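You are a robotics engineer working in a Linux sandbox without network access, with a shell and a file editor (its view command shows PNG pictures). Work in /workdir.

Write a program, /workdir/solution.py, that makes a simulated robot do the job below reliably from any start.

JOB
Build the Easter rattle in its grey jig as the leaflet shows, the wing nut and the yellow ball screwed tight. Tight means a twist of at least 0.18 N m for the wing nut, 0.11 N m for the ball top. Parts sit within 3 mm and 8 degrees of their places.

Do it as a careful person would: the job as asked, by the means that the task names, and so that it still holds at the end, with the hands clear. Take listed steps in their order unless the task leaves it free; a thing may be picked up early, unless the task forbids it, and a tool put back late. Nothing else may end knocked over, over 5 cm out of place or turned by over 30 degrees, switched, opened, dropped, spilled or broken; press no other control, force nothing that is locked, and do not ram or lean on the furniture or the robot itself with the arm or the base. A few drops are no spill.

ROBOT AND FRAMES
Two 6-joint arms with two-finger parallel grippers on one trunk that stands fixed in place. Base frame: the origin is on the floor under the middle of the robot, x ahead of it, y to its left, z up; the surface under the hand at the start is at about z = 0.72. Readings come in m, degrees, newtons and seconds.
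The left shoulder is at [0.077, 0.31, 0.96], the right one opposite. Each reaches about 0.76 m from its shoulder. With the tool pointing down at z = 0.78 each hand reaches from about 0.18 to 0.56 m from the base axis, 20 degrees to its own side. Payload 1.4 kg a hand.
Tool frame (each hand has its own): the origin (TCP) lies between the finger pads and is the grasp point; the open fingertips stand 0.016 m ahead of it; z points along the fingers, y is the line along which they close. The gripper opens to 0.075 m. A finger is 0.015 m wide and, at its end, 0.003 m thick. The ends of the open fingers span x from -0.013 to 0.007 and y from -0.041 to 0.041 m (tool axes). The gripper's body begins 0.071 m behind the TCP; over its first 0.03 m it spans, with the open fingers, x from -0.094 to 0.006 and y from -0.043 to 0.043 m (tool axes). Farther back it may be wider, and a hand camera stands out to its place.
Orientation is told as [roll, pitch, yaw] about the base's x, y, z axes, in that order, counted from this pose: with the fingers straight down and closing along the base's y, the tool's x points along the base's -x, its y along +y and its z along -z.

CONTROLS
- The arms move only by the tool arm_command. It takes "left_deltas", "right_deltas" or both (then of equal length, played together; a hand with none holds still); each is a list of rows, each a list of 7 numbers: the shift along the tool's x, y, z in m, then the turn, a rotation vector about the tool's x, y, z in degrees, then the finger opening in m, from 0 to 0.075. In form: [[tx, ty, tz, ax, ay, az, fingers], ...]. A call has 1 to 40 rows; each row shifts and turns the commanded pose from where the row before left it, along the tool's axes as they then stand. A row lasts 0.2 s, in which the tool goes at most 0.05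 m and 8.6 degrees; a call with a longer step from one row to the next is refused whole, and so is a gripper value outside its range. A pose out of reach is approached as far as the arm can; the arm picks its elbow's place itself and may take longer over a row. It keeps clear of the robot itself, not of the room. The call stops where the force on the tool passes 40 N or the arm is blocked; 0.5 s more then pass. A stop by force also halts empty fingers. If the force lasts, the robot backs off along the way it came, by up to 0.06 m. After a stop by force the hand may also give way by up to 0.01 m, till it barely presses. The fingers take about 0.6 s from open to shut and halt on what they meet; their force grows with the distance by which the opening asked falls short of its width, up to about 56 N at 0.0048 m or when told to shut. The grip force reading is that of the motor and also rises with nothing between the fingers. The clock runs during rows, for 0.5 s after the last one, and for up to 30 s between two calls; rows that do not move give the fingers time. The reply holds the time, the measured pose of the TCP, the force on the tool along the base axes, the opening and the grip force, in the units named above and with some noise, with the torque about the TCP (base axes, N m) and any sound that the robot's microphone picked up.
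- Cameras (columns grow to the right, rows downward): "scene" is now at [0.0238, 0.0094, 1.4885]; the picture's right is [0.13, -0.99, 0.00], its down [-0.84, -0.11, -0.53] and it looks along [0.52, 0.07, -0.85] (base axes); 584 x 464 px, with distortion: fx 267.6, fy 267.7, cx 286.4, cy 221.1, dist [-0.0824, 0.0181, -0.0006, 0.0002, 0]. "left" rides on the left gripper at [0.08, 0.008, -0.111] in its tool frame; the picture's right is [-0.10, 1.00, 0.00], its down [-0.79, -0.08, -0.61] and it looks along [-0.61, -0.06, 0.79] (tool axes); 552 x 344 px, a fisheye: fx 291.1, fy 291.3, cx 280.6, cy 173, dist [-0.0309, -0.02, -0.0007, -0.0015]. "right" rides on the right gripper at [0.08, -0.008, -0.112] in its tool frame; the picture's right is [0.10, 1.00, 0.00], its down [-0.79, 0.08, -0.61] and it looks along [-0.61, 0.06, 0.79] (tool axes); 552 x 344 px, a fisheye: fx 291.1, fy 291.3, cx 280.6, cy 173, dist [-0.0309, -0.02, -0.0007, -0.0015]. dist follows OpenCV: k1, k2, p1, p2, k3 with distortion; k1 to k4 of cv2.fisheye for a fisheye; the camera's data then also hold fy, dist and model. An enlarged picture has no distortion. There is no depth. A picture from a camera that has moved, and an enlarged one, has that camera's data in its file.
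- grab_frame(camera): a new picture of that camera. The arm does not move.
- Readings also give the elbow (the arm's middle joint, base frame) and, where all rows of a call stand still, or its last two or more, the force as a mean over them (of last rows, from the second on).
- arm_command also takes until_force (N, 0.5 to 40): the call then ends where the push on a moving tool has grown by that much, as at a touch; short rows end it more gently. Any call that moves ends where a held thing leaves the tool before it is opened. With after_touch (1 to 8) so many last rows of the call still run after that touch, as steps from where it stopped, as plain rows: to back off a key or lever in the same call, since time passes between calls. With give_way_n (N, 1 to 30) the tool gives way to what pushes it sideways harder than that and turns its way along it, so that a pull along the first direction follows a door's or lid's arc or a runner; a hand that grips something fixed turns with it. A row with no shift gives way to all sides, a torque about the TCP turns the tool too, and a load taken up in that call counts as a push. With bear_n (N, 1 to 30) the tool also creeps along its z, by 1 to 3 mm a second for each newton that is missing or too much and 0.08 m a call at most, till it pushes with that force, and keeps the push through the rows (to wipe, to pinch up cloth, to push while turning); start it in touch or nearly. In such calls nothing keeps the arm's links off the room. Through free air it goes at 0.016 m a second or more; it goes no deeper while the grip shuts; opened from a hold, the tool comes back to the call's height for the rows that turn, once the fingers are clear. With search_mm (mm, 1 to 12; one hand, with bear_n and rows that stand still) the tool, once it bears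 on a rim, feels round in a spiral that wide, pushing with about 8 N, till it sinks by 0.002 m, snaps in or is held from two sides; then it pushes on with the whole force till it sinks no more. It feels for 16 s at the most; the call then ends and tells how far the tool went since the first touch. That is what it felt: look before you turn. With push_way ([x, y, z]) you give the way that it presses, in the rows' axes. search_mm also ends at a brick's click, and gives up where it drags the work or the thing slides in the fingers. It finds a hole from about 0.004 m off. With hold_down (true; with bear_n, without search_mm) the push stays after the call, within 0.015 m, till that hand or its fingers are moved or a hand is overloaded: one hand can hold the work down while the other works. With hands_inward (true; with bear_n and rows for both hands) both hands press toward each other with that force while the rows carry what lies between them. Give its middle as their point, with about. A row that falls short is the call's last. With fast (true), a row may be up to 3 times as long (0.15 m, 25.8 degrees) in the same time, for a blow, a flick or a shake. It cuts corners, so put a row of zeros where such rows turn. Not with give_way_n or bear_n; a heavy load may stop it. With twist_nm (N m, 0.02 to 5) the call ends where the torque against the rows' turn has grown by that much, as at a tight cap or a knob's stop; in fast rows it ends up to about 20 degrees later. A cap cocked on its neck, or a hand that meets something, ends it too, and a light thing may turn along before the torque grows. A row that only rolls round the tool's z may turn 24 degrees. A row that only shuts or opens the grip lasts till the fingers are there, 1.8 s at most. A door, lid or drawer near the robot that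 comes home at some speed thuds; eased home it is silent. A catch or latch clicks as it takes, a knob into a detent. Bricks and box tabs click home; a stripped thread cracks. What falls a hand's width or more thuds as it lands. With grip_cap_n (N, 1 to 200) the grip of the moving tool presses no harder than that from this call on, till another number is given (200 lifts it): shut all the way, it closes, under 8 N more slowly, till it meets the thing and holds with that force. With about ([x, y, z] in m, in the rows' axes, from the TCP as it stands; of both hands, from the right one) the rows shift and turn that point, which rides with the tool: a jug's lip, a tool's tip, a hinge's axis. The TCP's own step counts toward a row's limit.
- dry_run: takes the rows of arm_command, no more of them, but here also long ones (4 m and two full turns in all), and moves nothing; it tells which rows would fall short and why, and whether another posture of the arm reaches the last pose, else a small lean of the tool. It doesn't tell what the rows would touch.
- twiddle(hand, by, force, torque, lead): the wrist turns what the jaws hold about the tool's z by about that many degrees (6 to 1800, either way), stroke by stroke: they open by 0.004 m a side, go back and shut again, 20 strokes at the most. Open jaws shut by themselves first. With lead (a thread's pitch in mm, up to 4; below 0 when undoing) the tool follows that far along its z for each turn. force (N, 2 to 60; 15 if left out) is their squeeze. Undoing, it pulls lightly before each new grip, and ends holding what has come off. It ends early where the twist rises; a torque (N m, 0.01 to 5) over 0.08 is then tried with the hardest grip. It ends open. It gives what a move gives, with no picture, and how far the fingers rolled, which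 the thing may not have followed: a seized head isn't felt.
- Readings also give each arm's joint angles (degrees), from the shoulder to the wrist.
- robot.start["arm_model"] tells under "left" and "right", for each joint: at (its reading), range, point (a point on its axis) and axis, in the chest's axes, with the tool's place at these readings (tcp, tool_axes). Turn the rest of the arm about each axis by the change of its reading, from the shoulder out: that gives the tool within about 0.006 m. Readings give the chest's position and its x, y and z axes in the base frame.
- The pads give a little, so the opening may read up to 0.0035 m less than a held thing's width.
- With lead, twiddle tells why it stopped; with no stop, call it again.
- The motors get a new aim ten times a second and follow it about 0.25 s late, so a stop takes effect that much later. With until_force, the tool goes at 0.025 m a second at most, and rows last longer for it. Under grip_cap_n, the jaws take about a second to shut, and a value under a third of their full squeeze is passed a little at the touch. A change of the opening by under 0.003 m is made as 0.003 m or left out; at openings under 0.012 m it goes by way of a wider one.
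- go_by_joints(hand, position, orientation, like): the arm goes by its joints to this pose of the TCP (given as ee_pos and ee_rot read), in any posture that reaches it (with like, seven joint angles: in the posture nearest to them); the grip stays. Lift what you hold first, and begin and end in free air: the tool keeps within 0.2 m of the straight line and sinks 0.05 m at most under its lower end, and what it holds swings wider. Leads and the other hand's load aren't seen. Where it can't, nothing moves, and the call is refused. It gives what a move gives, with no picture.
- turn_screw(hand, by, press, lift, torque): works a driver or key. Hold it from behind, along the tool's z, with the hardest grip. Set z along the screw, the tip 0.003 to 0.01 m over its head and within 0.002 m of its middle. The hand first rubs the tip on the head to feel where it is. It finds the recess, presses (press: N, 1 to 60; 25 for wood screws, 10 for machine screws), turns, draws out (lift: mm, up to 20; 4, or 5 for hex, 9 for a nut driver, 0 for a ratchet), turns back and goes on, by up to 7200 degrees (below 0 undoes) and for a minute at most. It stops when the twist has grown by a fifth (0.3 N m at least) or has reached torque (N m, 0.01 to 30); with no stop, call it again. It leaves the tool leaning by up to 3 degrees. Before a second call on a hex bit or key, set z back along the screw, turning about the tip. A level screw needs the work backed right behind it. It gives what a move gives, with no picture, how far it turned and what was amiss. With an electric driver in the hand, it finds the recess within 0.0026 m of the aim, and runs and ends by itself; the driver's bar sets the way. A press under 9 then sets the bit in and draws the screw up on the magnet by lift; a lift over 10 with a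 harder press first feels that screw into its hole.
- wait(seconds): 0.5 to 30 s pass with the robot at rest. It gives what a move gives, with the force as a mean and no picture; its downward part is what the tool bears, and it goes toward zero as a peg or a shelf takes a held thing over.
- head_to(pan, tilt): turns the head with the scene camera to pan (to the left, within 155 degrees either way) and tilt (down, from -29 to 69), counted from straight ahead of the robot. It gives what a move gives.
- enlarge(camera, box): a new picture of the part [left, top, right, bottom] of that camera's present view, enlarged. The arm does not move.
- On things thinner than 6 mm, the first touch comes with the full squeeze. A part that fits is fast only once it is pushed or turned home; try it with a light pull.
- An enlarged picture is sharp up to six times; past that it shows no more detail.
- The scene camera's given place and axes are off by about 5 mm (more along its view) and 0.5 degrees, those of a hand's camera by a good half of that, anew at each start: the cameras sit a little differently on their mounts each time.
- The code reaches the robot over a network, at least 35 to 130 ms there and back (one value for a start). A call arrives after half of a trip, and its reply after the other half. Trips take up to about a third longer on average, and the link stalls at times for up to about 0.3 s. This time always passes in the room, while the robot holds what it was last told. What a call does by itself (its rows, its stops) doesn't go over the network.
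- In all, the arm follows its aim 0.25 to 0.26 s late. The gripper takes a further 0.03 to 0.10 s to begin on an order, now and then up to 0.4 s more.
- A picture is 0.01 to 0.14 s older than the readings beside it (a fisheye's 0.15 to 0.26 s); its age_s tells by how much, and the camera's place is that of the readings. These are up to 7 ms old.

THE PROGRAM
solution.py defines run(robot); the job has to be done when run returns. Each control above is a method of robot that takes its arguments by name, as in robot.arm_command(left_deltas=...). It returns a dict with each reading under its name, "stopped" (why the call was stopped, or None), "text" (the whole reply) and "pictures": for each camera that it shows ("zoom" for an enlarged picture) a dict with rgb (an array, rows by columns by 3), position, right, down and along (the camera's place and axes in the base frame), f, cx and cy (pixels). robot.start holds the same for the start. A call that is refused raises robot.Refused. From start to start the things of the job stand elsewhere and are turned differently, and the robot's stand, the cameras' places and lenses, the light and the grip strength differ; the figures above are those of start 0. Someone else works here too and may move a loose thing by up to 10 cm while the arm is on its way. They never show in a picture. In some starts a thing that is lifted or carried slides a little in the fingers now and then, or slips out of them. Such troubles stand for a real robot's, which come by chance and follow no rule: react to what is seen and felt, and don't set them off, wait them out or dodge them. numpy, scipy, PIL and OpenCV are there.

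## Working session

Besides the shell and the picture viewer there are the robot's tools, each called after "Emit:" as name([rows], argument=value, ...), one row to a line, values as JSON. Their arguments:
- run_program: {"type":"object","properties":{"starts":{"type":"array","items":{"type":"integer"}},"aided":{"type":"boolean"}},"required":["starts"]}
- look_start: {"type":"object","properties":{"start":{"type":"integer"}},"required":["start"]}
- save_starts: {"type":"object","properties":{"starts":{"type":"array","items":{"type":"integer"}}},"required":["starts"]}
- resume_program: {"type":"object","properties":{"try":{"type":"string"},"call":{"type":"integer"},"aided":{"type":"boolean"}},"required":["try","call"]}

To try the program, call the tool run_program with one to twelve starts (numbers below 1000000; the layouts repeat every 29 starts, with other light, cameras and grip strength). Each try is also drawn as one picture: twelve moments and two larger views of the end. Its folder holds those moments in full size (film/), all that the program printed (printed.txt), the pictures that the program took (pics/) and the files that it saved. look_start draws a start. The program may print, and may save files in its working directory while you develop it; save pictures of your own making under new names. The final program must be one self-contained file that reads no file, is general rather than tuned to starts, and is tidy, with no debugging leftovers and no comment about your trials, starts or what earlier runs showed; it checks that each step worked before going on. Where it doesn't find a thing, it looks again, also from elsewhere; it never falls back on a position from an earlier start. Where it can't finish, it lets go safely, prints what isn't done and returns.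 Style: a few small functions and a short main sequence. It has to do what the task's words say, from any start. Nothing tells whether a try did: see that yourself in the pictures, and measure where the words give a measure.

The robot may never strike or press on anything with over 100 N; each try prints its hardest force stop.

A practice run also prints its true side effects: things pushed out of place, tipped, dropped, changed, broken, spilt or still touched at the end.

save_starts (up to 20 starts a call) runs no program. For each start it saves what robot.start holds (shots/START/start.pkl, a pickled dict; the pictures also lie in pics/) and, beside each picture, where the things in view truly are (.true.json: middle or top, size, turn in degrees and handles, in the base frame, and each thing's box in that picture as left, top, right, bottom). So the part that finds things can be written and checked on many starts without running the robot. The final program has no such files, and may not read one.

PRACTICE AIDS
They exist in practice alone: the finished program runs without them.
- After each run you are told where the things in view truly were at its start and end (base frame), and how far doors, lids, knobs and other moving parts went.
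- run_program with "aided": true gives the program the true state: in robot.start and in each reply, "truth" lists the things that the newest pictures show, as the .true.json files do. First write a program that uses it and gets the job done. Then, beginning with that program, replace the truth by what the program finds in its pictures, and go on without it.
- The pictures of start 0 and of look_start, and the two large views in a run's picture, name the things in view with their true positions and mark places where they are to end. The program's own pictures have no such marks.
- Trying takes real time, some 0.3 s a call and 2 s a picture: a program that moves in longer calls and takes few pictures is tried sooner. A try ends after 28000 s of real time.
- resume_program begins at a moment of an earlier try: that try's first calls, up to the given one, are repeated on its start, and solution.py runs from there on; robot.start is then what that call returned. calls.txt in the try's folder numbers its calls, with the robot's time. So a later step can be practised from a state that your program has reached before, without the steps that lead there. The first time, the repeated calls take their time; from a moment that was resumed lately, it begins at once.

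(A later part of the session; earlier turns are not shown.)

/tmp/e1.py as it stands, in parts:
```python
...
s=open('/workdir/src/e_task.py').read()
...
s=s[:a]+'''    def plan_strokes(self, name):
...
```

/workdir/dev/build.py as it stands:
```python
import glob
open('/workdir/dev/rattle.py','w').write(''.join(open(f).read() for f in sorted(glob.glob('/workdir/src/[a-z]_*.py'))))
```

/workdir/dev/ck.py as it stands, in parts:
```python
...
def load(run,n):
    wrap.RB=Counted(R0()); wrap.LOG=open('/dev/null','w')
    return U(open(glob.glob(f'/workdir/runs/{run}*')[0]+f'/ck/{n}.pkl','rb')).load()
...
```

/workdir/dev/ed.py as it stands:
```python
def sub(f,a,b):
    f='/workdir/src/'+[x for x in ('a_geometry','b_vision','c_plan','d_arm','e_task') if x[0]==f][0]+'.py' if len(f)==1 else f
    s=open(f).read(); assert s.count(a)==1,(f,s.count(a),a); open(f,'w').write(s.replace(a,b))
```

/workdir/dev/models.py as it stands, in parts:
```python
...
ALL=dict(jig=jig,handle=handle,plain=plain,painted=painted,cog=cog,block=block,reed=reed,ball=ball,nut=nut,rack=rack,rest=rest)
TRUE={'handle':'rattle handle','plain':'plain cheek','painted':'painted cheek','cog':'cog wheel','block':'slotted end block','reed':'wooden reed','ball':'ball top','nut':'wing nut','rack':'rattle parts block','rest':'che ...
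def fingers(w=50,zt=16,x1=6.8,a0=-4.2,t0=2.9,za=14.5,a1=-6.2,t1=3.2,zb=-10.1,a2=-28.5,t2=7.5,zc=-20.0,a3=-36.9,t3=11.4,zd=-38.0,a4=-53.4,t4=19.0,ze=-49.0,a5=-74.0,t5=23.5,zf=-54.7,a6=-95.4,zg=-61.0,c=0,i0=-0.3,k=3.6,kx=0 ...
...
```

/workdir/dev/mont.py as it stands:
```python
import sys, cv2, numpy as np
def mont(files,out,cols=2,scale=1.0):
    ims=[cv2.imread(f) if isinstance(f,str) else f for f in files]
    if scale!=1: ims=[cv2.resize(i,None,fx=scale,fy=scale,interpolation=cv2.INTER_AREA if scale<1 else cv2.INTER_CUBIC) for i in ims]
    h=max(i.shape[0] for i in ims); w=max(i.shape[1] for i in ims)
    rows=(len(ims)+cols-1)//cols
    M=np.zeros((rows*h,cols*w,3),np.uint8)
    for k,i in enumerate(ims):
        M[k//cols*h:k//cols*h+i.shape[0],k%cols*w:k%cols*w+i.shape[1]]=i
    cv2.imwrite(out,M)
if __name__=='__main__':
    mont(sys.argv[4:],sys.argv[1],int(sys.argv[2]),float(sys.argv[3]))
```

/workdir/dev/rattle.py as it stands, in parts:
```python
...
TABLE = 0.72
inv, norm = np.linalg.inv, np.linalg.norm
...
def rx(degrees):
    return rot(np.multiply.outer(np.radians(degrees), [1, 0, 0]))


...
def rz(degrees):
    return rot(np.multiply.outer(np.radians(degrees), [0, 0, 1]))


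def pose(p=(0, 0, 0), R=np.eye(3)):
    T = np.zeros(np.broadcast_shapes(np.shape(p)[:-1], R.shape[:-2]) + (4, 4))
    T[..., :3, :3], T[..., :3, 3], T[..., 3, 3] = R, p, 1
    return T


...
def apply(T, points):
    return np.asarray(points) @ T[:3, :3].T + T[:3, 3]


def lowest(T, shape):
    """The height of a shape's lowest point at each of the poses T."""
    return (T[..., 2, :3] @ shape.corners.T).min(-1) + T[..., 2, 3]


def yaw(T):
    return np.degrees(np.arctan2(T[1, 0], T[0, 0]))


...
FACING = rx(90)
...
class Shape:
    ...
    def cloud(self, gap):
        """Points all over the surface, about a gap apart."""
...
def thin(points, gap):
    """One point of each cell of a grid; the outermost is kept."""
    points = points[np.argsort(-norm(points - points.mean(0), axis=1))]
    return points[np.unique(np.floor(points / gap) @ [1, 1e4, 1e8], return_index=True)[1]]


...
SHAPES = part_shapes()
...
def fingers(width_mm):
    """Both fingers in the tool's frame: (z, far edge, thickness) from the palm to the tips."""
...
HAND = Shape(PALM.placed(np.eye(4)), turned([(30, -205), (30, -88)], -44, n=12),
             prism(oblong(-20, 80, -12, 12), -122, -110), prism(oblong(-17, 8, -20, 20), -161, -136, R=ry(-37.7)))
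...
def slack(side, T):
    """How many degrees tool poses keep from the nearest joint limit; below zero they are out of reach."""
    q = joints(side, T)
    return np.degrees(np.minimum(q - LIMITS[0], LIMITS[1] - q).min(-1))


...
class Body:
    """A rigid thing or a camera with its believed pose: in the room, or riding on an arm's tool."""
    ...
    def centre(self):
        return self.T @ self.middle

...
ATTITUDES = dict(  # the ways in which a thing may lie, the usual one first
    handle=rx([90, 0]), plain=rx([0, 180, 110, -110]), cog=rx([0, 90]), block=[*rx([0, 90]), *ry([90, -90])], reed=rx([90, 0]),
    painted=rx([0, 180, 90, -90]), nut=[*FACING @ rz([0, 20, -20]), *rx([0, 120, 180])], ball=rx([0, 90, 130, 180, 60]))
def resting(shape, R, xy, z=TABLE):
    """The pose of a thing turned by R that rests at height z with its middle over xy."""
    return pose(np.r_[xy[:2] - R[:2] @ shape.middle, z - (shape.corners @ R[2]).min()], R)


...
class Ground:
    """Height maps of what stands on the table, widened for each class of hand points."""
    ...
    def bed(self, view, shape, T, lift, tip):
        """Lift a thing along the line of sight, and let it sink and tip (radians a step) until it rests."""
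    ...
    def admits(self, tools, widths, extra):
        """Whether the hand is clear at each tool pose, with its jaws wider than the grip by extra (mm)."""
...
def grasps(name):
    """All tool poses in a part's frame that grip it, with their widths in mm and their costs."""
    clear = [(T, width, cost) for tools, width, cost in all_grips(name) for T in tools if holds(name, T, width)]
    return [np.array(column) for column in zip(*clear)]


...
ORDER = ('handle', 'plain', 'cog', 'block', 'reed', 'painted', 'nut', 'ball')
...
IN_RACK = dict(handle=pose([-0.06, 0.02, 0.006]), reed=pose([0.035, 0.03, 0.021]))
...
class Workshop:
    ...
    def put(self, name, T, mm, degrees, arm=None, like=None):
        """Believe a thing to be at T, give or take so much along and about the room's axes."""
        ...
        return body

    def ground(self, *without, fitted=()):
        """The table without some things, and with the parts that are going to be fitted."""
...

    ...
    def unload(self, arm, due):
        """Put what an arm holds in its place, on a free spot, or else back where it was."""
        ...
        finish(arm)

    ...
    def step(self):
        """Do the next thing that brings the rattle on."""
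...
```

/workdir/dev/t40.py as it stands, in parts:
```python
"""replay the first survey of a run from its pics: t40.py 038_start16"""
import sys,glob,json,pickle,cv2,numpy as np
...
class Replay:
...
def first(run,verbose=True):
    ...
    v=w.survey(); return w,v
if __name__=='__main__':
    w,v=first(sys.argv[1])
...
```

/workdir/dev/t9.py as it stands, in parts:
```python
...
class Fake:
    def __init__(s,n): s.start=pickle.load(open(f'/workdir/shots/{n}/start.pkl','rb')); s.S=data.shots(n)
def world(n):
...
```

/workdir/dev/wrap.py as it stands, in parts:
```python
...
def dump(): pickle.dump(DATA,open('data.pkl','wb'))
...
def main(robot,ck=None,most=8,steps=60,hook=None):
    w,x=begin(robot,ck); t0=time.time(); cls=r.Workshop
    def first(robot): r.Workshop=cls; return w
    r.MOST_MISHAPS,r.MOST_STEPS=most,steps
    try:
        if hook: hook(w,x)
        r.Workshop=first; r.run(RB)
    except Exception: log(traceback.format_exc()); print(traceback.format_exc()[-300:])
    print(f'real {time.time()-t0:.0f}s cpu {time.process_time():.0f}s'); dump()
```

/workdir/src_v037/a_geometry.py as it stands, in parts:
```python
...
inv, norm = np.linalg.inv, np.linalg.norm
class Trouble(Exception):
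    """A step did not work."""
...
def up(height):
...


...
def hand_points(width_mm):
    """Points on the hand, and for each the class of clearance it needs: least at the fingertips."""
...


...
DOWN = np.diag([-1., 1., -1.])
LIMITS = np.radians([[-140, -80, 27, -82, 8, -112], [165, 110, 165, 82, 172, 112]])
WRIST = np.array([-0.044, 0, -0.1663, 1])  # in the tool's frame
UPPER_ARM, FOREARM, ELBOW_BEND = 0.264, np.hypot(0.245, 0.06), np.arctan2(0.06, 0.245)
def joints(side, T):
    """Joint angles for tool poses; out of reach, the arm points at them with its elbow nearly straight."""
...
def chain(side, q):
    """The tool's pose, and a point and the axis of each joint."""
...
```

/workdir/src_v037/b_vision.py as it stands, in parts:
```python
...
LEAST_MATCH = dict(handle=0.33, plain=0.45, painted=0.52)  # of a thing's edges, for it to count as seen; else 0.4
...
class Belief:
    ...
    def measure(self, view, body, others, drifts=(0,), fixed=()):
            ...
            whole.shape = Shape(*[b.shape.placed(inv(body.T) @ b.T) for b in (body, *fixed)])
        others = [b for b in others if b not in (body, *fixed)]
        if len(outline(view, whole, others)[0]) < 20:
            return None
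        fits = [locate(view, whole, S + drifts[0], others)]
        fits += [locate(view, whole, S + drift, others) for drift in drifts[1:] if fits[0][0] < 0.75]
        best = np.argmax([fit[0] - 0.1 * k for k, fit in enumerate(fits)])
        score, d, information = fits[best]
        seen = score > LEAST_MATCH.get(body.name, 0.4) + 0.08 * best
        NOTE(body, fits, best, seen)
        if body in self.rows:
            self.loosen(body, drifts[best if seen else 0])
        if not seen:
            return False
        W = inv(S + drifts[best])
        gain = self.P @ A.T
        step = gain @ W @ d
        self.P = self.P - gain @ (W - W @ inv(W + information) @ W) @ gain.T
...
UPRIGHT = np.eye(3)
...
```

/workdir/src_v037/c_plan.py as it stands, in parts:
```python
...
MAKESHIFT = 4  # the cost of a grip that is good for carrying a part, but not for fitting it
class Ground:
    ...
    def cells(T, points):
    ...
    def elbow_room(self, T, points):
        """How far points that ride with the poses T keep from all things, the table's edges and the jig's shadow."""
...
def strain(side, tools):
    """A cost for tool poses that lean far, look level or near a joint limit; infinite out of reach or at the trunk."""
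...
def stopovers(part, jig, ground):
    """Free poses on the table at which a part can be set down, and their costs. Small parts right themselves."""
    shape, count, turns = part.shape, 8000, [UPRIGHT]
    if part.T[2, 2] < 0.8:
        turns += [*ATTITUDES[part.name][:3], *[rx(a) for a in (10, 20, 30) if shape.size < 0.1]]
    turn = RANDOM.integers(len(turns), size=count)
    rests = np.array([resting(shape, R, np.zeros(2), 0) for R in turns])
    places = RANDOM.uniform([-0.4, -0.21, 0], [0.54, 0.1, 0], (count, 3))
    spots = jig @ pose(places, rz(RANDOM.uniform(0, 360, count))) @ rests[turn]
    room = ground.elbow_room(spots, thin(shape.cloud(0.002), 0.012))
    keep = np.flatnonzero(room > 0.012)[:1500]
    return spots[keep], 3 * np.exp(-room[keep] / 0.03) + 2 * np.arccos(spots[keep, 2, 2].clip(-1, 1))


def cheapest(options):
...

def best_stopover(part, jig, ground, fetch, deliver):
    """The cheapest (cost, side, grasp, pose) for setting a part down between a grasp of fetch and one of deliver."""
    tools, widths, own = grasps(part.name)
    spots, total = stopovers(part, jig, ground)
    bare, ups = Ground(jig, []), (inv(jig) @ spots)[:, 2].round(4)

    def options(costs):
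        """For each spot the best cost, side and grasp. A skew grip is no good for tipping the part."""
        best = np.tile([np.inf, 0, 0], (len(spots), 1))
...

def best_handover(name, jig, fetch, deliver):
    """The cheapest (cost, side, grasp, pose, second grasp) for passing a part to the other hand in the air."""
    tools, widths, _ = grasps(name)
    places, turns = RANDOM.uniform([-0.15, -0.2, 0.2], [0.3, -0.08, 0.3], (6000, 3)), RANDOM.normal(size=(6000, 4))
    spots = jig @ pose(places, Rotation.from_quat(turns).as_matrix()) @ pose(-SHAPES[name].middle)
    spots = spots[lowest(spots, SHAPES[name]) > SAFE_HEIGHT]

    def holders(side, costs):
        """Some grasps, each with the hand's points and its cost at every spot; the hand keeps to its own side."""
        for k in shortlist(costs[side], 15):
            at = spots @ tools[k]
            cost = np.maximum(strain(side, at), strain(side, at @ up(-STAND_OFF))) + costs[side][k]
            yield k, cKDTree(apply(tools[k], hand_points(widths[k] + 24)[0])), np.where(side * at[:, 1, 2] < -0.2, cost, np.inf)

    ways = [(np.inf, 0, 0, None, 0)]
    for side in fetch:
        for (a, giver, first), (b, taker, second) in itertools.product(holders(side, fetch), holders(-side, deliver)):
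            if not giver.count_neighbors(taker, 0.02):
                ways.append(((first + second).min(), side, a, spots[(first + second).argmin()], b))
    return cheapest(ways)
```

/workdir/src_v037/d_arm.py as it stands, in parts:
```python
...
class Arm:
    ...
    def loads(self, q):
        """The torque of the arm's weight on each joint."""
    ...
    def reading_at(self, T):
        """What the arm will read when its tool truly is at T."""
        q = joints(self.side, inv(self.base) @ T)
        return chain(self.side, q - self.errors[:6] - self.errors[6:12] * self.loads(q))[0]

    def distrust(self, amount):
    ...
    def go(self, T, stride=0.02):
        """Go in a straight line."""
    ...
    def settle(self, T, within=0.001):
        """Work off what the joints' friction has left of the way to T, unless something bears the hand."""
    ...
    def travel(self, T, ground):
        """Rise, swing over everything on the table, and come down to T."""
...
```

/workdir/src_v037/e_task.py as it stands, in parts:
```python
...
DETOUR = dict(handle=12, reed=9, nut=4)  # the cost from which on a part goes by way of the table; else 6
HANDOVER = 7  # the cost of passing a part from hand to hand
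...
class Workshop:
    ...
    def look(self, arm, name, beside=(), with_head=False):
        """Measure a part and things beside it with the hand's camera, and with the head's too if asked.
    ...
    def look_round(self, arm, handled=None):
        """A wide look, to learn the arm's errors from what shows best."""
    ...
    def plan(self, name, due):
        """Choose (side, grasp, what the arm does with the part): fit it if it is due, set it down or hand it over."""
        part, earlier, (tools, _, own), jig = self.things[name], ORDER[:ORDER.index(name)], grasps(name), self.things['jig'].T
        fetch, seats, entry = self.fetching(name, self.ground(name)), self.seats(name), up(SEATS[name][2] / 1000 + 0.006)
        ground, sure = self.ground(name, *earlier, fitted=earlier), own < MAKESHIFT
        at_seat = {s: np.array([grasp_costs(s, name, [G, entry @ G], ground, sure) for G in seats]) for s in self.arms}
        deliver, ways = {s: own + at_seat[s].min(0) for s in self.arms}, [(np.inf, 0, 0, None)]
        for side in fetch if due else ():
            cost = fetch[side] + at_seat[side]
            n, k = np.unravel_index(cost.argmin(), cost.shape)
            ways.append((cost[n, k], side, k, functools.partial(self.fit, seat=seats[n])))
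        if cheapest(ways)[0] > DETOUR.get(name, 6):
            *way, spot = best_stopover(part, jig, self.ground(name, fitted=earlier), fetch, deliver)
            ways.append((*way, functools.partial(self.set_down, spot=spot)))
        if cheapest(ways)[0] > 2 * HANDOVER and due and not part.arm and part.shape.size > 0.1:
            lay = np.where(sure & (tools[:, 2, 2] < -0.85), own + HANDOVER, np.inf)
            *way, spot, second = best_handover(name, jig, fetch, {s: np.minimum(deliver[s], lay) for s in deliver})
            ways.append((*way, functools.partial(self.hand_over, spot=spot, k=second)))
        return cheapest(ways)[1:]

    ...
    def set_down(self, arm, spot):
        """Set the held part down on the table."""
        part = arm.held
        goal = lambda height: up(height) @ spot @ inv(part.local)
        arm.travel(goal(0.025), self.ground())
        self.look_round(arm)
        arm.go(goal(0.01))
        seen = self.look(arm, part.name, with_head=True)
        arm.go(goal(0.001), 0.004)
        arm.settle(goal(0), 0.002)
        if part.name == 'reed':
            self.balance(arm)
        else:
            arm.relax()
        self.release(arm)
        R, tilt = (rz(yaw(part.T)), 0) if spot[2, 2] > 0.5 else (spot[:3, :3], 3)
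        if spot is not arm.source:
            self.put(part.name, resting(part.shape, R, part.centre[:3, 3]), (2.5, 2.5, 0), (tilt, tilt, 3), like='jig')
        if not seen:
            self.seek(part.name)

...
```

View /tmp/m.png

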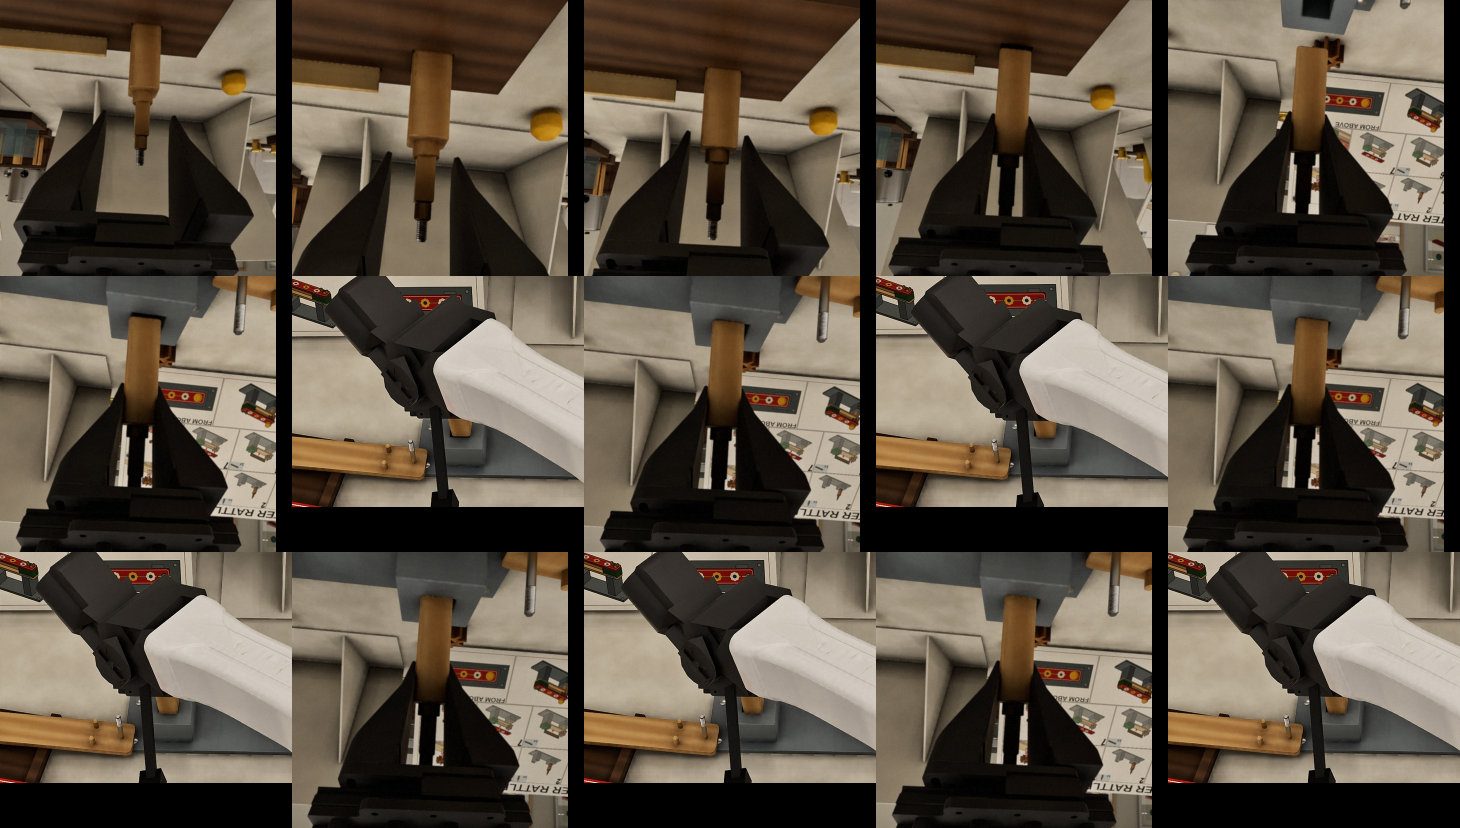

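```bash
cd /workdir/runs; for d in 034_* 036_*; do [ -s $d/log.txt ] && echo $d $(awk '/== thread_on/{n++} /inspect handle/{exit} n==1 && /  look /' $d/log.txt | grep -o -E "handle[!*]* -?[0-9.]+" | awk '{printf "%s%s ", substr($1,7),$2}'); done; cd ../dev; cat data.py; python - <<'E'
import json
t=json.load(open('/workdir/shots/16/pics/000_scene.true.json'))
print(type(t)); print(str(t)[:900])
E
```

```text
036_start101 0.49 0.55 0.57 0.58 0.58 0.54 0.49 0.51 0.52 0.51 0.52 0.52 0.54 0.52 0.52 0.50 0.51 0.50 0.51 0.50 0.51 0.51 0.50 0.50 0.70
036_start32 0.57 0.58 0.59 0.59 0.59 0.58 0.60 0.55 0.53 0.54 0.52 0.54 0.52 0.51 0.51 0.50 0.49 0.51 0.49 0.50 0.49 0.49 0.48 0.49 0.49 0.47 0.67
036_start63 0.57 0.54 0.55 0.57 0.56 0.56 0.50 0.50 0.51 0.51 0.51 0.52 0.51 0.51 0.51 0.52 0.51 0.51 0.52 0.51 0.52 0.49 0.68
036_start92 0.53 0.56 0.55 0.56 0.56 0.56 0.54 0.55 0.56 0.54 0.50 0.49 0.48 0.49 0.49 0.49 0.48 0.49 0.48 0.47 0.48 0.48 0.47 0.48 0.48 0.47 0.48 0.47 0.47 0.48 0.70
import json,pickle
from models import *
LAY=(1,2,3,4,5,6,7,8,9,10,12,13)
SH={n:f() for n,f in ALL.items()}
def truth(n):
    out={}
    for c in('scene','left','right'):
        for t in json.load(open(f'/workdir/shots/{n}/pics/000_{c}.true.json'))['things']: out[t['name']]=t
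    return {k:out[v] for k,v in TRUE.items() if v in out}
def shots(n): return pickle.load(open(f'/workdir/runs/006_start{n}/shots.pkl','rb'))
def true_pose(k,t):
    R=rz(t['yaw'])@(rx(90) if k=='nut' else np.eye(3)); return pose(np.array(t['centre'])-R@SH[k].middle,R)
def silhouette(view,body):
    m=np.zeros(view.rgb.shape[:2],np.uint8)
    for t in view.pixels(ap(body.T,body.shape.tris[body.shape.weights>0,:3])): cv2.fillConvexPoly(m,np.round(t).astype(np.int32),1)
    return m
def mosaic(pics):
    f=np.mean([p['f'] for p in pics])
    lo=np.min([-np.array([p['cx'],p['cy']])/p['f'] for p in pics],0)*f
    hi=np.max([(np.array(p['rgb'].shape[1::-1])-[p['cx'],p['cy']])/p['f'] for p in pics],0)*f
    size=tuple((hi-lo).astype(int)); rgb=np.zeros((size[1],size[0],3),np.uint8)
    for p in pics:
        k=f/p['f']; M=np.array([[k,0,-lo[0]-k*p['cx']],[0,k,-lo[1]-k*p['cy']]])
        cv2.warpAffine(p['rgb'],M,size,rgb,cv2.INTER_CUBIC,cv2.BORDER_TRANSPARENT)
    return dict(pics[0],rgb=rgb,f=f,cx=-lo[0],cy=-lo[1])
<class 'dict'>
{'time_s': 0.0, 'things': [{'name': 'rattle handle', 'centre': [0.52, -0.184, 0.789], 'size': [0.022, 0.022, 0.126], 'yaw': -89.0, 'tilt': 0, 'foot_top_z': [0.726, 0.851]}, {'name': 'plain cheek', 'centre': [0.563, 0.234, 0.76], 'size': [0.2, 0.04, 0.054], 'yaw': 130.0, 'tilt': 5, 'foot_top_z': [0.725, 0.795], 'box': [193, 205, 197, 219]}, {'name': 'cog wheel', 'centre': [0.402, 0.093, 0.732], 'size': [0.042, 0.042, 0.024], 'yaw': -99.0, 'tilt': 0, 'foot_top_z': [0.72, 0.744], 'box': [255, 243, 272, 262]}, {'name': 'slotted end block', 'centre': [0.682, -0.21, 0.733], 'size': [0.06, 0.04, 0.026], 'yaw': -160.0, 'tilt': 0, 'foot_top_z': [0.72, 0.745]}, {'name': 'wooden reed', 'centre': [0.531, -0.279, 0.753], 'size': [0.13, 0.003, 0.024], 'yaw': -89.0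, 'tilt': 0, 'foot_top_z': [0.741, 0.765], 'box': [404, 217, 421, 222]}, {'name': 'painted cheek', 'centre': [0.446, 0.259, 0.738], 'size': 
```

```bash
cd /workdir/runs/038_start17/pics; python /workdir/dev/mont.py /tmp/m.png 4 0.6 062_zoom.png 066_zoom.png 067_zoom.png 072_zoom.png 074_zoom.png 075_zoom.png
```

```text
(no output)
```

View /tmp/m.png

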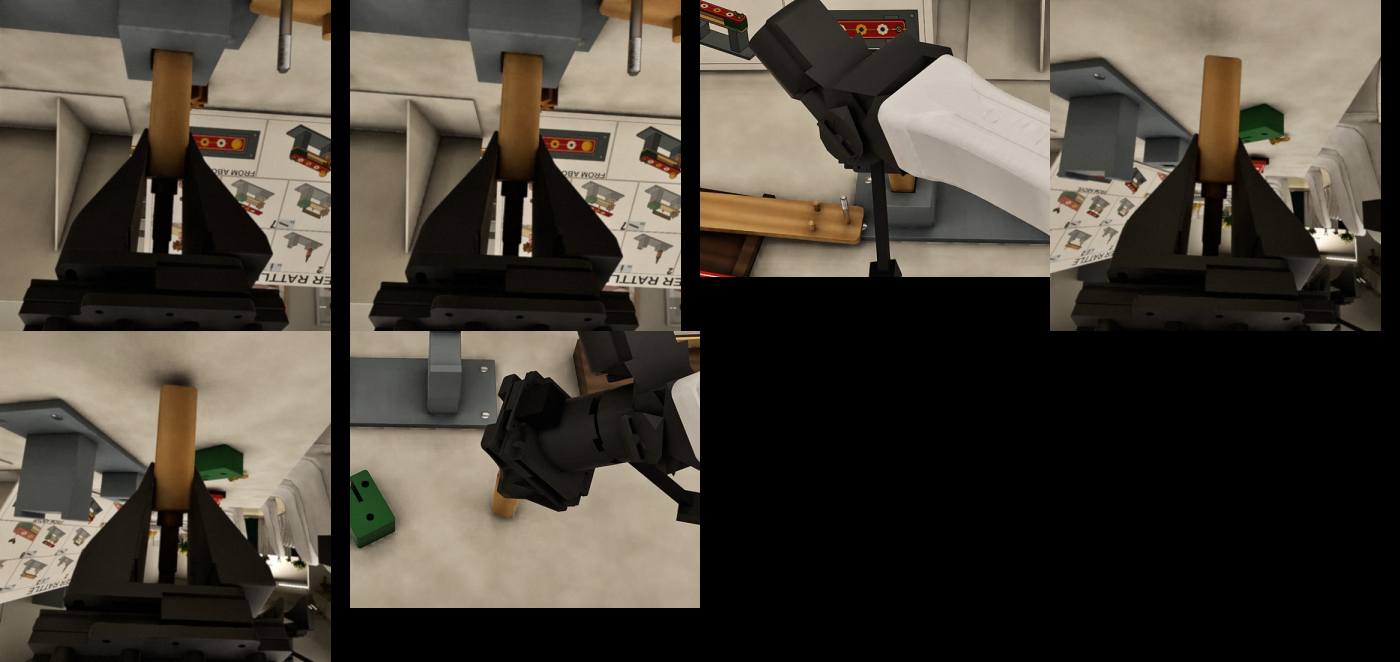

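```bash
cd /workdir/dev; export PYTHONPATH=.:$PYTHONPATH OMP_NUM_THREADS=1 OPENBLAS_NUM_THREADS=1; ls -la /tmp/found2.pkl; nproc; free -g | head -2
cat > t42.py <<'E'
"""ideal-arm simulation of the real step logic: t42.py layout:seed ... ; layout r<N> = random"""
import sys,json,pickle,time,glob
import rattle as r
from rattle import *
np.set_printoptions(precision=3,suppress=True,linewidth=200)
TN=dict(nut='wing nut',ball='ball top',handle='rattle handle',plain='plain cheek',cog='cog wheel',block='slotted end block',reed='wooden reed',painted='painted cheek')
JIG={0:(.515,.12),15:(.515,.12),16:(.565,.12),17:(.515,.12),18:(.515,.07),19:(.515,.07),20:(.565,.27),21:(.515,.12),22:(.565,.07),23:(.515,.12),24:(.515,.17),25:(.565,.22),26:(.515,.22),8:(.565,.22),4:(.515,.12)}
try: JIG.update(json.load(open('jigs.json'),object_hook=lambda d:{int(k):v for k,v in d.items()}))
except FileNotFoundError: pass
class Ortho:
    def pixels(s,X): return X[:2]
    def on_level(s,p,z): return np.r_[p,z]
class Fake:
    Refused=KeyboardInterrupt
    def __init__(s,n): s.start=pickle.load(open(f'/workdir/shots/{n}/start.pkl','rb'))
class Ideal(Workshop):
    def survey(s):
        for n,T in s.where.items():
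            if n not in s.things: s.put(n,T,1,1)
    def scout(s,*a): pass
    def screw(s,n): pass
    def pick(s,arm,name,k):
        s.tried[name].append(k); part=s.things[name]; s.log.append(f'{name}:{arm.name[0]}')
        arm.tool=part.T@grasps(name)[0][k]
        arm.source,arm.grasp,arm.held=part.T,k,s.put(name,part.T,1,1,arm); return True
    def leave(s,arm,T):
        n=arm.held.name; sl=slack(arm.side,T@grasps(n)[0][arm.grasp]); arm.held=None; s.put(n,T,1,1); s.where[n]=T
        if sl<3: s.log[-1]+=f'(slack {sl:.0f})'
    def set_down(s,arm,spot):
        s.log[-1]+='>SOURCE' if spot is arm.source else '>table'; s.leave(arm,spot)
    def fit(s,arm,seat): s.leave(arm,seat)
    def hand_over(s,giver,spot,k,**more):
        t=s.arms[-giver.side]; n=giver.held.name; t.tool=spot@grasps(n)[0][k]; s.log[-1]+='>HAND'
        t.held,t.grasp,t.source,giver.held=s.put(n,spot,1,1,t),k,giver.source,None
        s.after_hand_over(t,**more)
    def after_hand_over(s,t,refuge=None):
        if refuge is not None: t.source=refuge
        s.unload(t,True)
def world(n):
    tr={}
    for c in('scene','left','right'):
        for t in json.load(open(f'/workdir/shots/{n}/pics/000_{c}.true.json'))['things']: tr[t['name']]=t
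    w=Ideal(Fake(n)); w.log=[]; w.put('jig',pose([*JIG[n][:2],TABLE],rz(JIG[n][2] if len(JIG[n])>2 else -90)),1,1)
    for k,v in TN.items():
        R=rz(tr[v]['yaw'])@(rx(90) if k=='nut' else np.eye(3)); w.put(k,pose(np.array(tr[v]['centre'])-R@SHAPES[k].middle,R),1,1)
    for k in ('nut','ball','cog','block'): b=w.things[k]; w.put(k,resting(b.shape,b.T[:3,:3],b.centre[:3,3]),1,1)
    w.put('rack',w.things['handle'].T@inv(IN_RACK['handle']),1,1)
    c=w.things['painted'].centre
    w.put('rest',resting(SHAPES['rest'],rz(yaw(c)),apply(c,[0,.045,0])),1,1)
    w.put('plain',w.ground('plain').bed(Ortho(),SHAPES['plain'],w.things['plain'].T,0,0.2),1,1)
    return w
def rand_world(seed):
    g=np.random.default_rng(seed); w=world(g.choice(list(JIG))); J=w.things['jig'].T
    for k in ('cog','block','nut','ball','plain'): del w.things[k]
    pts=lambda b: apply(b.T,thin(b.shape.cloud(.002),.004))[:,:2]
    gap=lambda k,T,skip=(): cKDTree(np.concatenate([pts(b) for b in w.things.values() if b.name not in skip])).query(pts(Body(SHAPES[k],T)))[0].min()
    home=apply(w.things['rest'].centre,[0,.045,0])
    while True:
        T=resting(SHAPES['plain'],rz(g.uniform(0,360)),home+np.r_[g.uniform(-.12,.12,2),0],TABLE+.02)
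        if gap('plain',T,['rest'])>0.005 and apply(inv(J)@T,SHAPES['plain'].corners)[:,1].max()<.14: break
    w.put('plain',w.ground().bed(Ortho(),SHAPES['plain'],T,0,0.2),1,1)
    for k in ('cog','block','nut','ball'):
        while True:
            T=resting(SHAPES[k],rz(g.uniform(0,360))@(FACING if k=='nut' else np.eye(3)),apply(J,[g.uniform(-.25,.42),g.uniform(-.19,.12),0]))
            if gap(k,T)>0.02: break
        w.put(k,T,1,1)
    return w
def play(w):
    w.where={n:b.T for n,b in w.things.items()}; bad=0
    for _ in range(40):
        if len(w.done)==8: return True
        try: w.step()
        except Trouble as t:
            w.log.append('TROUBLE'); bad+=1
            if bad>=2: w.log.append(f'{t} at {(inv(w.things["jig"].T)@w.where[ORDER[len(w.done)]])[:2,3]} jig {w.things["jig"].T[:2,3]}'); return False
if __name__=='__main__':
    for a in sys.argv[1:]:
        n,_,seed=a.partition(':'); r.RANDOM=np.random.default_rng(int(seed or 0)); t0=time.time()
        w=rand_world(int(n[1:])) if n[0]=='r' else world(int(n))
        ok=play(w); print(a,'ok' if ok else 'FAIL',f'{time.time()-t0:.0f}s',' '.join(l for l in w.log if '>' in l or ':' not in l or '(' in l),flush=True)
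E
time (echo 16:0 16:1 16:2 16:3 16:4 16:5 15 17 18 19 20 21 22 23 24 25 26 | xargs -n3 -P6 python t42.py)
```

```text
-rw-r--r-- 1 agent agent 21475 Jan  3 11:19 /tmp/found2.pkl
1
               total        used        free      shared  buff/cache   available
Mem:               3           0           3           0           0           3
25 ok 42s plain:l>table block:r>table painted:l>table nut:l>table
22 ok 46s nut:l>table reed:r>table painted:l>table nut:l>table
15 ok 46s block:r>table painted:l>table nut:l>table
16:3 ok 48s plain:l>table block:r>table reed:r>table nut:l>table
16:0 ok 48s plain:l>table block:r>table reed:r>table nut:l>table
19 ok 52s nut:l>table plain:l>table block:l>table painted:l>table
26 ok 17s reed:r>table nut:l>table
17 ok 15s nut:r>table
23 ok 22s nut:l>table block:r>table nut:r>table
20 ok 18s block:l>table nut:l>table ball:r>table
16:4 ok 24s plain:l>table block:r>table reed:r>table nut:l>table
16:1 ok 24s plain:l>table block:r>table reed:r>table nut:l>table
18 ok 20s block:r>table nut:l>table
24 ok 16s nut:r>table
21 ok 15s block:l>table nut:l>table
16:5 ok 15s plain:l>table block:r>table reed:r>table nut:l>table
16:2 ok 15s plain:l>table block:r>table reed:r>table nut:l>table
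real	1m28.885s
user	2m48.267s
sys	0m6.986s
```

```bash
cd /workdir/dev; export PYTHONPATH=.:$PYTHONPATH OMP_NUM_THREADS=1 OPENBLAS_NUM_THREADS=1
cat > t43.py <<'E'
import os
from t42 import *
import t40
if not os.path.exists('s16.pkl'): pickle.dump({n:b.T for n,b in t40.first('038_start16',False)[0].things.items()},open('s16.pkl','wb'))
F=pickle.load(open('s16.pkl','rb'))
for nm in ('best_stopover','best_handover'):
    def mk(f,nm):
        def g(*a):
            t0=time.time(); x=f(*a); print(f'  {nm[5:]} {x[0]:.1f} ({time.time()-t0:.1f}s)',end=''); return x
        return g
    setattr(r,nm,mk(getattr(r,nm),nm))
for seed in range(12):
    r.RANDOM=np.random.default_rng(seed)
    w=Ideal(Fake(16)); w.log=[]
    for n,T in F.items(): w.put(n,pose([-0.007*(seed%2),0,0])@T,1,1)
    w.where={n:b.T for n,b in w.things.items()}
    while len(w.done)<2: w.step()
    print('  ',*w.log)
E
python t43.py
```

```text
  stopover 16.6 (0.0s)  handover 10.8 (0.8s)  stopover inf (0.0s)  stopover 12.2 (0.0s)  stopover 9.2 (0.0s)  stopover 10.3 (0.0s)   handle:r plain:l>HAND>SOURCE(slack -5) plain:l>table plain:l>table plain:l
  stopover 21.5 (0.0s)  handover inf (0.8s)  stopover 7.2 (0.0s)   handle:r plain:l>table(slack 0) plain:l
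  stopover 18.0 (0.0s)  handover 11.8 (0.7s)  stopover inf (0.0s)  stopover 21.5 (0.0s)  handover 13.2 (0.8s)  stopover inf (0.0s)  stopover 21.4 (0.0s)  handover inf (0.7s)  stopover 9.5 (0.0s)   handle:r plain:l>HAND>SOURCE(slack -5) plain:l>HAND>SOURCE(slack -5) plain:l>table(slack 1) plain:l
  stopover 19.9 (0.0s)  handover 11.8 (0.7s)  stopover inf (0.0s)  stopover 16.9 (0.0s)  handover 11.4 (0.8s)  stopover inf (0.0s)  stopover 16.5 (0.0s)  handover inf (0.8s)   handle:r plain:l>HAND>SOURCE(slack -5) plain:l>HAND>SOURCE(slack -5) plain:l>table plain:l
  stopover 23.1 (0.0s)  handover 13.6 (0.8s)  stopover inf (0.0s)  stopover 16.8 (0.0s)  handover 13.7 (0.8s)  stopover inf (0.0s)  stopover 19.8 (0.1s)  handover 13.4 (0.8s)  stopover inf (0.0s)  stopover 32.1 (0.0s)  handover 13.3 (0.7s)  stopover inf (0.0s)  stopover 14.3 (0.0s)  handover 13.6 (0.6s)  stopover inf (0.0s)  stopover 13.5 (0.0s)  stopover 9.1 (0.0s)   handle:r plain:l>HAND>SOURCE(slack -5) plain:l>HAND>SOURCE(slack -5) plain:l>HAND>SOURCE(slack -5) plain:l>HAND>SOURCE(slack -5) plain:l>HAND>SOURCE(slack -5) plain:l>table plain:l
  stopover 30.7 (0.0s)  handover 12.2 (0.7s)  stopover inf (0.0s)  stopover 15.7 (0.0s)  handover 12.6 (0.7s)  stopover inf (0.0s)  stopover 9.7 (0.0s)   handle:r plain:l>HAND>SOURCE(slack -5) plain:l>HAND>SOURCE(slack -5) plain:l>table plain:l
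  stopover 20.5 (0.0s)  handover 12.1 (0.8s)  stopover inf (0.0s)  stopover 12.2 (0.0s)  stopover 9.2 (0.0s)  stopover 10.2 (0.0s)   handle:r plain:l>HAND>SOURCE(slack -5) plain:l>table plain:l>table plain:l
  stopover 9.4 (0.0s)  stopover 7.7 (0.0s)   handle:r plain:l>table plain:l
  stopover 18.5 (0.0s)  handover 12.2 (0.7s)  stopover inf (0.0s)  stopover 30.9 (0.0s)  handover 12.0 (0.7s)  stopover inf (0.0s)  stopover 31.7 (0.0s)  handover 12.2 (0.7s)  stopover inf (0.0s)  stopover 15.9 (0.0s)  handover 15.0 (0.7s)  stopover inf (0.0s)  stopover 13.4 (0.0s)  stopover 9.1 (0.0s)   handle:r plain:l>HAND>SOURCE(slack -5) plain:l>HAND>SOURCE(slack -5) plain:l>HAND>SOURCE(slack -5) plain:l>HAND>SOURCE(slack -5) plain:l>table plain:l
  stopover 15.4 (0.0s)  handover inf (0.7s)   handle:r plain:l>table plain:l
  stopover 15.3 (0.0s)  handover 11.4 (0.7s)  stopover inf (0.0s)  stopover 14.7 (0.0s)  handover 12.0 (0.8s)  stopover inf (0.0s)  stopover 22.7 (0.0s)  handover 12.6 (0.6s)  stopover inf (0.0s)  stopover 32.1 (0.0s)  handover 12.8 (0.7s)  stopover inf (0.0s)  stopover 14.0 (0.0s)  handover 14.2 (0.7s)  stopover 9.3 (0.0s)   handle:r plain:l>HAND>SOURCE(slack -5) plain:l>HAND>SOURCE(slack -5) plain:l>HAND>SOURCE(slack -5) plain:l>HAND>SOURCE(slack -5) plain:l>table plain:l
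  stopover 9.2 (0.0s)   handle:r plain:l>table plain:l
```

```bash
cd /workdir/dev; export PYTHONPATH=.:$PYTHONPATH OMP_NUM_THREADS=1 OPENBLAS_NUM_THREADS=1
python - <<'E'
from ed import sub
sub('a',"""LIMITS = np.radians([[-140, -80, 27, -82, 8, -112], [165, 110, 165, 82, 172, 112]])
""","""LIMITS = np.radians([[-140, -80, 27, -82, 8, -112], [165, 110, 165, 82, 172, 112]])  # for planning
RANGE = np.radians([[-145, -85, 5, -85, 5, -115], [170, 115, 172, 85, 175, 115]])  # for commands
""")
sub('d','''        """What the arm will read when its tool truly is at T."""
        q = joints(self.side, inv(self.base) @ T)
        return chain(self.side, q - self.errors[:6] - self.errors[6:12] * self.loads(q))[0]
''','''        """What the arm will read when its tool truly is at T, or as near to it as the joints go."""
        q = joints(self.side, inv(self.base) @ T)
        return chain(self.side, (q - self.errors[:6] - self.errors[6:12] * self.loads(q)).clip(*RANGE))[0]
''')
sub('c',"shape, count, turns = part.shape, 8000, [UPRIGHT]","shape, count, turns = part.shape, 80000, [UPRIGHT]")
sub('c',"keep = np.flatnonzero(room > 0.012)[:1500]","keep = np.flatnonzero(room > 0.012)[:3000]")
sub('c','''def best_handover(name, jig, fetch, deliver):
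''','''def laying(side, part, jig, ground):
    """The cost of each sure grasp from above for setting a part down upright, where it has a choice of spots."""
    tools, _, own = grasps(part.name)
    spots, cost = stopovers(part, jig, ground)[0], np.full(len(own), np.inf)
    k = np.flatnonzero((own < MAKESHIFT) & (tools[:, 2, 2] < -0.85))
    at = spots[spots[:, 2, 2] > 0.99][:400, None] @ tools[k]
    if len(at) > 8:
        cost[k] = own[k] + np.sort(np.maximum(strain(side, at), strain(side, up(0.04) @ at)), axis=0)[8]
    return cost


def best_handover(name, jig, fetch, deliver):
''')
sub('e','''        if cheapest(ways)[0] > DETOUR.get(name, 6):
            *way, spot = best_stopover(part, jig, self.ground(name, fitted=earlier), fetch, deliver)
            ways.append((*way, functools.partial(self.set_down, spot=spot)))
        if cheapest(ways)[0] > 2 * HANDOVER and due and not part.arm and part.shape.size > 0.1:
            lay = np.where(sure & (tools[:, 2, 2] < -0.85), own + HANDOVER, np.inf)
            *way, spot, second = best_handover(name, jig, fetch, {s: np.minimum(deliver[s], lay) for s in deliver})
''','''        ground = self.ground(name, fitted=earlier)
        if cheapest(ways)[0] > DETOUR.get(name, 6):
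            *way, spot = best_stopover(part, jig, ground, fetch, deliver)
            ways.append((*way, functools.partial(self.set_down, spot=spot)))
        if cheapest(ways)[0] > 2 * HANDOVER and due and not part.arm and part.shape.size > 0.1:
            onward = {s: np.minimum(deliver[s], laying(s, part, jig, ground) + HANDOVER) for s in deliver}
            *way, spot, second = best_handover(name, jig, fetch, onward)
''')
sub('e',"part, earlier, (tools, _, own), jig = self.things[name], ORDER[:ORDER.index(name)], grasps(name), self.things['jig'].T",
        "part, earlier, own, jig = self.things[name], ORDER[:ORDER.index(name)], grasps(name)[2], self.things['jig'].T")
sub('e','''        arm.travel(goal(0.025), self.ground())
        self.look_round(arm)
        arm.go(goal(0.01))
        seen = self.look(arm, part.name, with_head=True)
        arm.go(goal(0.001), 0.004)
        arm.settle(goal(0), 0.002)
''','''        if slack(arm.side, goal(0)) < -4.5:
            raise Trouble(f'there is no spot within reach for the {part.name}')
        arm.travel(goal(0.025), self.ground())
        self.look_round(arm)
        arm.go(goal(0.01))
        seen = self.look(arm, part.name, with_head=True)
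        arm.go(goal(0.001), 0.004)
        arm.settle(goal(0), 0.002)
        if norm((goal(0) - arm.tool)[:3, 3]) > 0.035:
            raise Trouble(f'the {part.name} has not come down on its spot')
''')
sub('b','''        seen = score > LEAST_MATCH.get(body.name, 0.4) + 0.08 * best
''','''        shaded = body.name == 'handle' and body.arm is not None
        seen = score > LEAST_MATCH.get(body.name, 0.4) + (0.08 if best else -0.1 * shaded)
''')
E
python build.py; python t43.py
```

```text
  stopover 12.1 (0.3s)  stopover 9.6 (0.2s)   handle:r plain:l>table plain:l
  stopover 9.0 (0.3s)   handle:r plain:l>table plain:l
  stopover 12.0 (0.3s)  stopover 9.4 (0.3s)   handle:r plain:l>table plain:l
  stopover 7.8 (0.3s)   handle:r plain:l>table plain:l
  stopover 12.1 (0.3s)  stopover 9.4 (0.2s)   handle:r plain:l>table plain:l
  stopover 9.5 (0.4s)   handle:r plain:l>table plain:l
  stopover 11.8 (0.3s)  stopover 9.1 (0.4s)  stopover 10.2 (0.2s)   handle:r plain:l>table plain:l>table plain:l
  stopover 9.4 (0.3s)  stopover 7.5 (0.3s)   handle:r plain:l>table plain:l
  stopover 12.8 (0.3s)  stopover 9.3 (0.3s)  stopover 10.0 (0.3s)   handle:r plain:l>table plain:l>table plain:l
  stopover 8.0 (0.3s)   handle:r plain:l>table plain:l
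  stopover 11.8 (0.3s)  stopover 9.4 (0.3s)   handle:r plain:l>table plain:l
  stopover 9.6 (0.3s)   handle:r plain:l>table plain:l
```

```bash
cd /workdir/dev; export PYTHONPATH=.:$PYTHONPATH OMP_NUM_THREADS=1 OPENBLAS_NUM_THREADS=1
python - <<'E'
from ed import sub
sub('c',"""    room = ground.elbow_room(spots, thin(shape.cloud(0.002), 0.012))
""","""    points = thin(shape.cloud(0.002), 0.012)
    room = np.concatenate([ground.elbow_room(some, points) for some in np.split(spots, 10)])
""")
E
python build.py; time (seq 0 79 | sed 's/^/r/' | timeout 560 xargs -n20 -P4 python t42.py > /tmp/rand.txt); grep -c ok /tmp/rand.txt; grep -E "FAIL|HAND|SOURCE|TROUBLE" /tmp/rand.txt | cut -c1-260
```

```text
77
r60 FAIL 29s TROUBLE TROUBLE no grasp reaches the cog at [0.119 0.11 ] jig [0.565 0.12 ]
r32 FAIL 14s plain:l>table TROUBLE TROUBLE no grasp reaches the cog at [0.157 0.09 ] jig [0.565 0.22 ]
r16 FAIL 20s plain:l>table TROUBLE TROUBLE no grasp reaches the cog at [0.098 0.099] jig [0.565 0.07 ]
real	5m15.968s
user	10m2.429s
sys	0m16.506s
```

```bash
cd /workdir/dev; export PYTHONPATH=.:$PYTHONPATH OMP_NUM_THREADS=1 OPENBLAS_NUM_THREADS=1
cat > t44.py <<'E'
from t42 import *
for seed in (60,32,16):
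    w=rand_world(seed); name='cog'; T=w.things[name].T; tools,widths,own=grasps(name); g=w.ground(name)
    print(seed,T[:2,3],{n:(inv(w.things['jig'].T)@b.centre)[:2,3] for n,b in w.things.items() if n in('block','ball','nut','rack')})
    for side in (1,-1):
        a=T@tools; s0=slack(side,a); s1=slack(side,up(.04)@a); ok=(s0>0)&(a[:,2,2]<-0.17)
        rooms=np.array([g.room(a[k],*hand_points(widths[k]+6)) for k in np.flatnonzero(ok)])
        if not len(rooms): print('  ',side,'none reach'); continue
        for j in np.argsort(-rooms)[:3]:
            k=np.flatnonzero(ok)[j]; P,c=hand_points(widths[k]+6); i,jj,z=g.cells(g.back@a[k],P); m=(z-g.maps[c,i,jj]).argmin()
            print('  ',side,ok.sum(),f'room {rooms[j]*1000:.1f} lean {np.degrees(np.arccos(-a[k,2,2])):.0f} xz {a[k,2,0]:.2f} own {own[k]:.1f} slack {s0[k]:.0f}/{s1[k]:.0f} pt',P[m]*1000,'at',apply(inv(w.things['jig'].T)@a[k],P[m])*1000)
E
python t44.py
```

```text
60 [0.675 0.001] {'rack': array([ 0.364, -0.064]), 'block': array([ 0.013, -0.091]), 'nut': array([0.409, 0.107]), 'ball': array([ 0.135, -0.167])}
   1 63 room 1.2 lean 54 xz -0.69 own 7.8 slack 20/21 pt [ 6.8 30.9 16. ] at [ 93.765 119.2     2.   ]
   1 63 room 1.2 lean 54 xz -0.69 own 8.1 slack 28/29 pt [ 6.8 29.9 16. ] at [ 93.178 112.331   2.   ]
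   1 63 room 1.2 lean 46 xz -0.58 own 8.1 slack 0/0 pt [ 6.8 29.9 16. ] at [ 93.087 111.312   2.   ]
   -1 61 room -17.2 lean 50 xz -0.77 own 4.0 slack 8/9 pt [  7.     33.75  -84.625] at [143.54   29.856  73.662]
   -1 61 room -20.8 lean 50 xz -0.64 own 6.1 slack 12/13 pt [  47.308   11.538 -110.   ] at [169.648  -1.822  64.548]
   -1 61 room -33.7 lean 46 xz -0.58 own 7.8 slack 8/8 pt [  7.   -45.   -72.25] at [164.095  33.369  57.194]
32 [0.655 0.063] {'rack': array([ 0.356, -0.093]), 'block': array([-0.219,  0.097]), 'nut': array([0.23 , 0.078]), 'ball': array([-0.023,  0.117])}
   1 478 room 1.3 lean 38 xz 0.45 own 6.1 slack 5/7 pt [-6.2 30.2 14.5] at [148.249  65.537   2.144]
   1 478 room 1.2 lean 42 xz -0.52 own 6.1 slack 20/20 pt [ 6.8 29.9 16. ] at [131.409  91.999   2.   ]
   1 478 room 1.2 lean 35 xz -0.38 own 7.8 slack 15/13 pt [ 6.8 30.9 16. ] at [133.568  77.581   2.   ]
   -1 203 room -11.7 lean 50 xz -0.64 own 7.1 slack 5/6 pt [  7.108  35.426 -61.   ] at [155.357  34.651  79.179]
   -1 203 room -17.0 lean 54 xz -0.69 own 7.8 slack 8/9 pt [  7.066  47.868 -50.555] at [153.437  33.174  73.876]
   -1 203 room -21.6 lean 54 xz -0.69 own 7.1 slack 19/20 pt [  7.   22.5 -61. ] at [165.503  32.263  69.286]
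16 [ 0.664 -0.028] {'rack': array([ 0.31 , -0.133]), 'block': array([ 0.389, -0.03 ]), 'nut': array([0.34 , 0.022]), 'ball': array([ 0.052, -0.188])}
   1 116 room 1.2 lean 54 xz -0.69 own 7.8 slack 26/27 pt [ 6.8 30.9 16. ] at [71.157 96.126  2.   ]
   1 116 room 1.2 lean 54 xz -0.69 own 7.8 slack 15/16 pt [  6.8 -30.9  16. ] at [101.568  73.092   2.   ]
   1 116 room 1.2 lean 50 xz -0.64 own 7.8 slack 9/9 pt [  6.8 -30.9  16. ] at [101.06   73.024   2.   ]
   -1 392 room -0.2 lean 38 xz -0.45 own 7.8 slack 5/3 pt [  47.308   11.538 -110.   ] at [172.433  18.521  90.722]
   -1 392 room -3.5 lean 54 xz -0.69 own 6.1 slack 6/7 pt [  7.     33.75  -84.625] at [141.156  35.9    87.381]
   -1 392 room -10.7 lean 42 xz -0.52 own 7.8 slack 19/18 pt [  7.     22.5   -84.625] at [132.057  27.273  80.15 ]
```

```bash
cd /workdir/dev; export PYTHONPATH=.:$PYTHONPATH OMP_NUM_THREADS=1 OPENBLAS_NUM_THREADS=1
cat > t45.py <<'E'
from t42 import *
bare=Ground(pose([.5,0,TABLE]),[])
for name in ('cog','block','nut','ball'):
    tools,widths,own=grasps(name); T=resting(SHAPES[name],ATTITUDES[name][0],np.array([.5,0])); a=T@tools
    sl=(abs(abs(a[:,2,1])-np.sin(np.radians(25)))<.01)&(own>4)&(a[:,2,2]<-.17)
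    print(name,sl.sum(),[bare.admits(a[sl],widths[sl],e).sum() for e in (1,6,12,14)],np.unique(widths[sl]),np.unique(widths[sl][bare.admits(a[sl],widths[sl],14)]))
E
python t45.py
python - <<'E'
from ed import sub
sub('c',"lowest(tools, fingers(width + 6))).clip(0)","lowest(tools, fingers(width + (14 if top > 0.02 else 6)))).clip(0)")
E
python build.py; python t45.py; python t42.py r60 r32 r16; awk 'length>130' rattle.py | wc -l;  awk '{print length}' rattle.py | sort -n | tail -3
```

```text
cog 864 [np.int64(816), np.int64(816), np.int64(288), np.int64(0)] [48 50] []
block 336 [np.int64(324), np.int64(324), np.int64(104), np.int64(36)] [47 53 63] [63]
nut 115 [np.int64(115), np.int64(115), np.int64(29), np.int64(0)] [20 23 26] []
ball 960 [np.int64(834), np.int64(834), np.int64(818), np.int64(770)] [33] [33]
cog 864 [np.int64(864), np.int64(864), np.int64(816), np.int64(816)] [48 50] [48 50]
block 339 [np.int64(339), np.int64(331), np.int64(331), np.int64(331)] [47 53 63] [47 53 63]
nut 115 [np.int64(115), np.int64(115), np.int64(29), np.int64(0)] [20 23 26] []
ball 960 [np.int64(930), np.int64(930), np.int64(820), np.int64(818)] [33] [33]
r60 ok 12s cog:l>table reed:r>table nut:r>table
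r32 ok 5s cog:l>table plain:l>table block:l>table nut:r>table
r16 ok 9s cog:l>table plain:l>table reed:r>table painted:l>table nut:r>table nut:r>table
1
128
129
136
```

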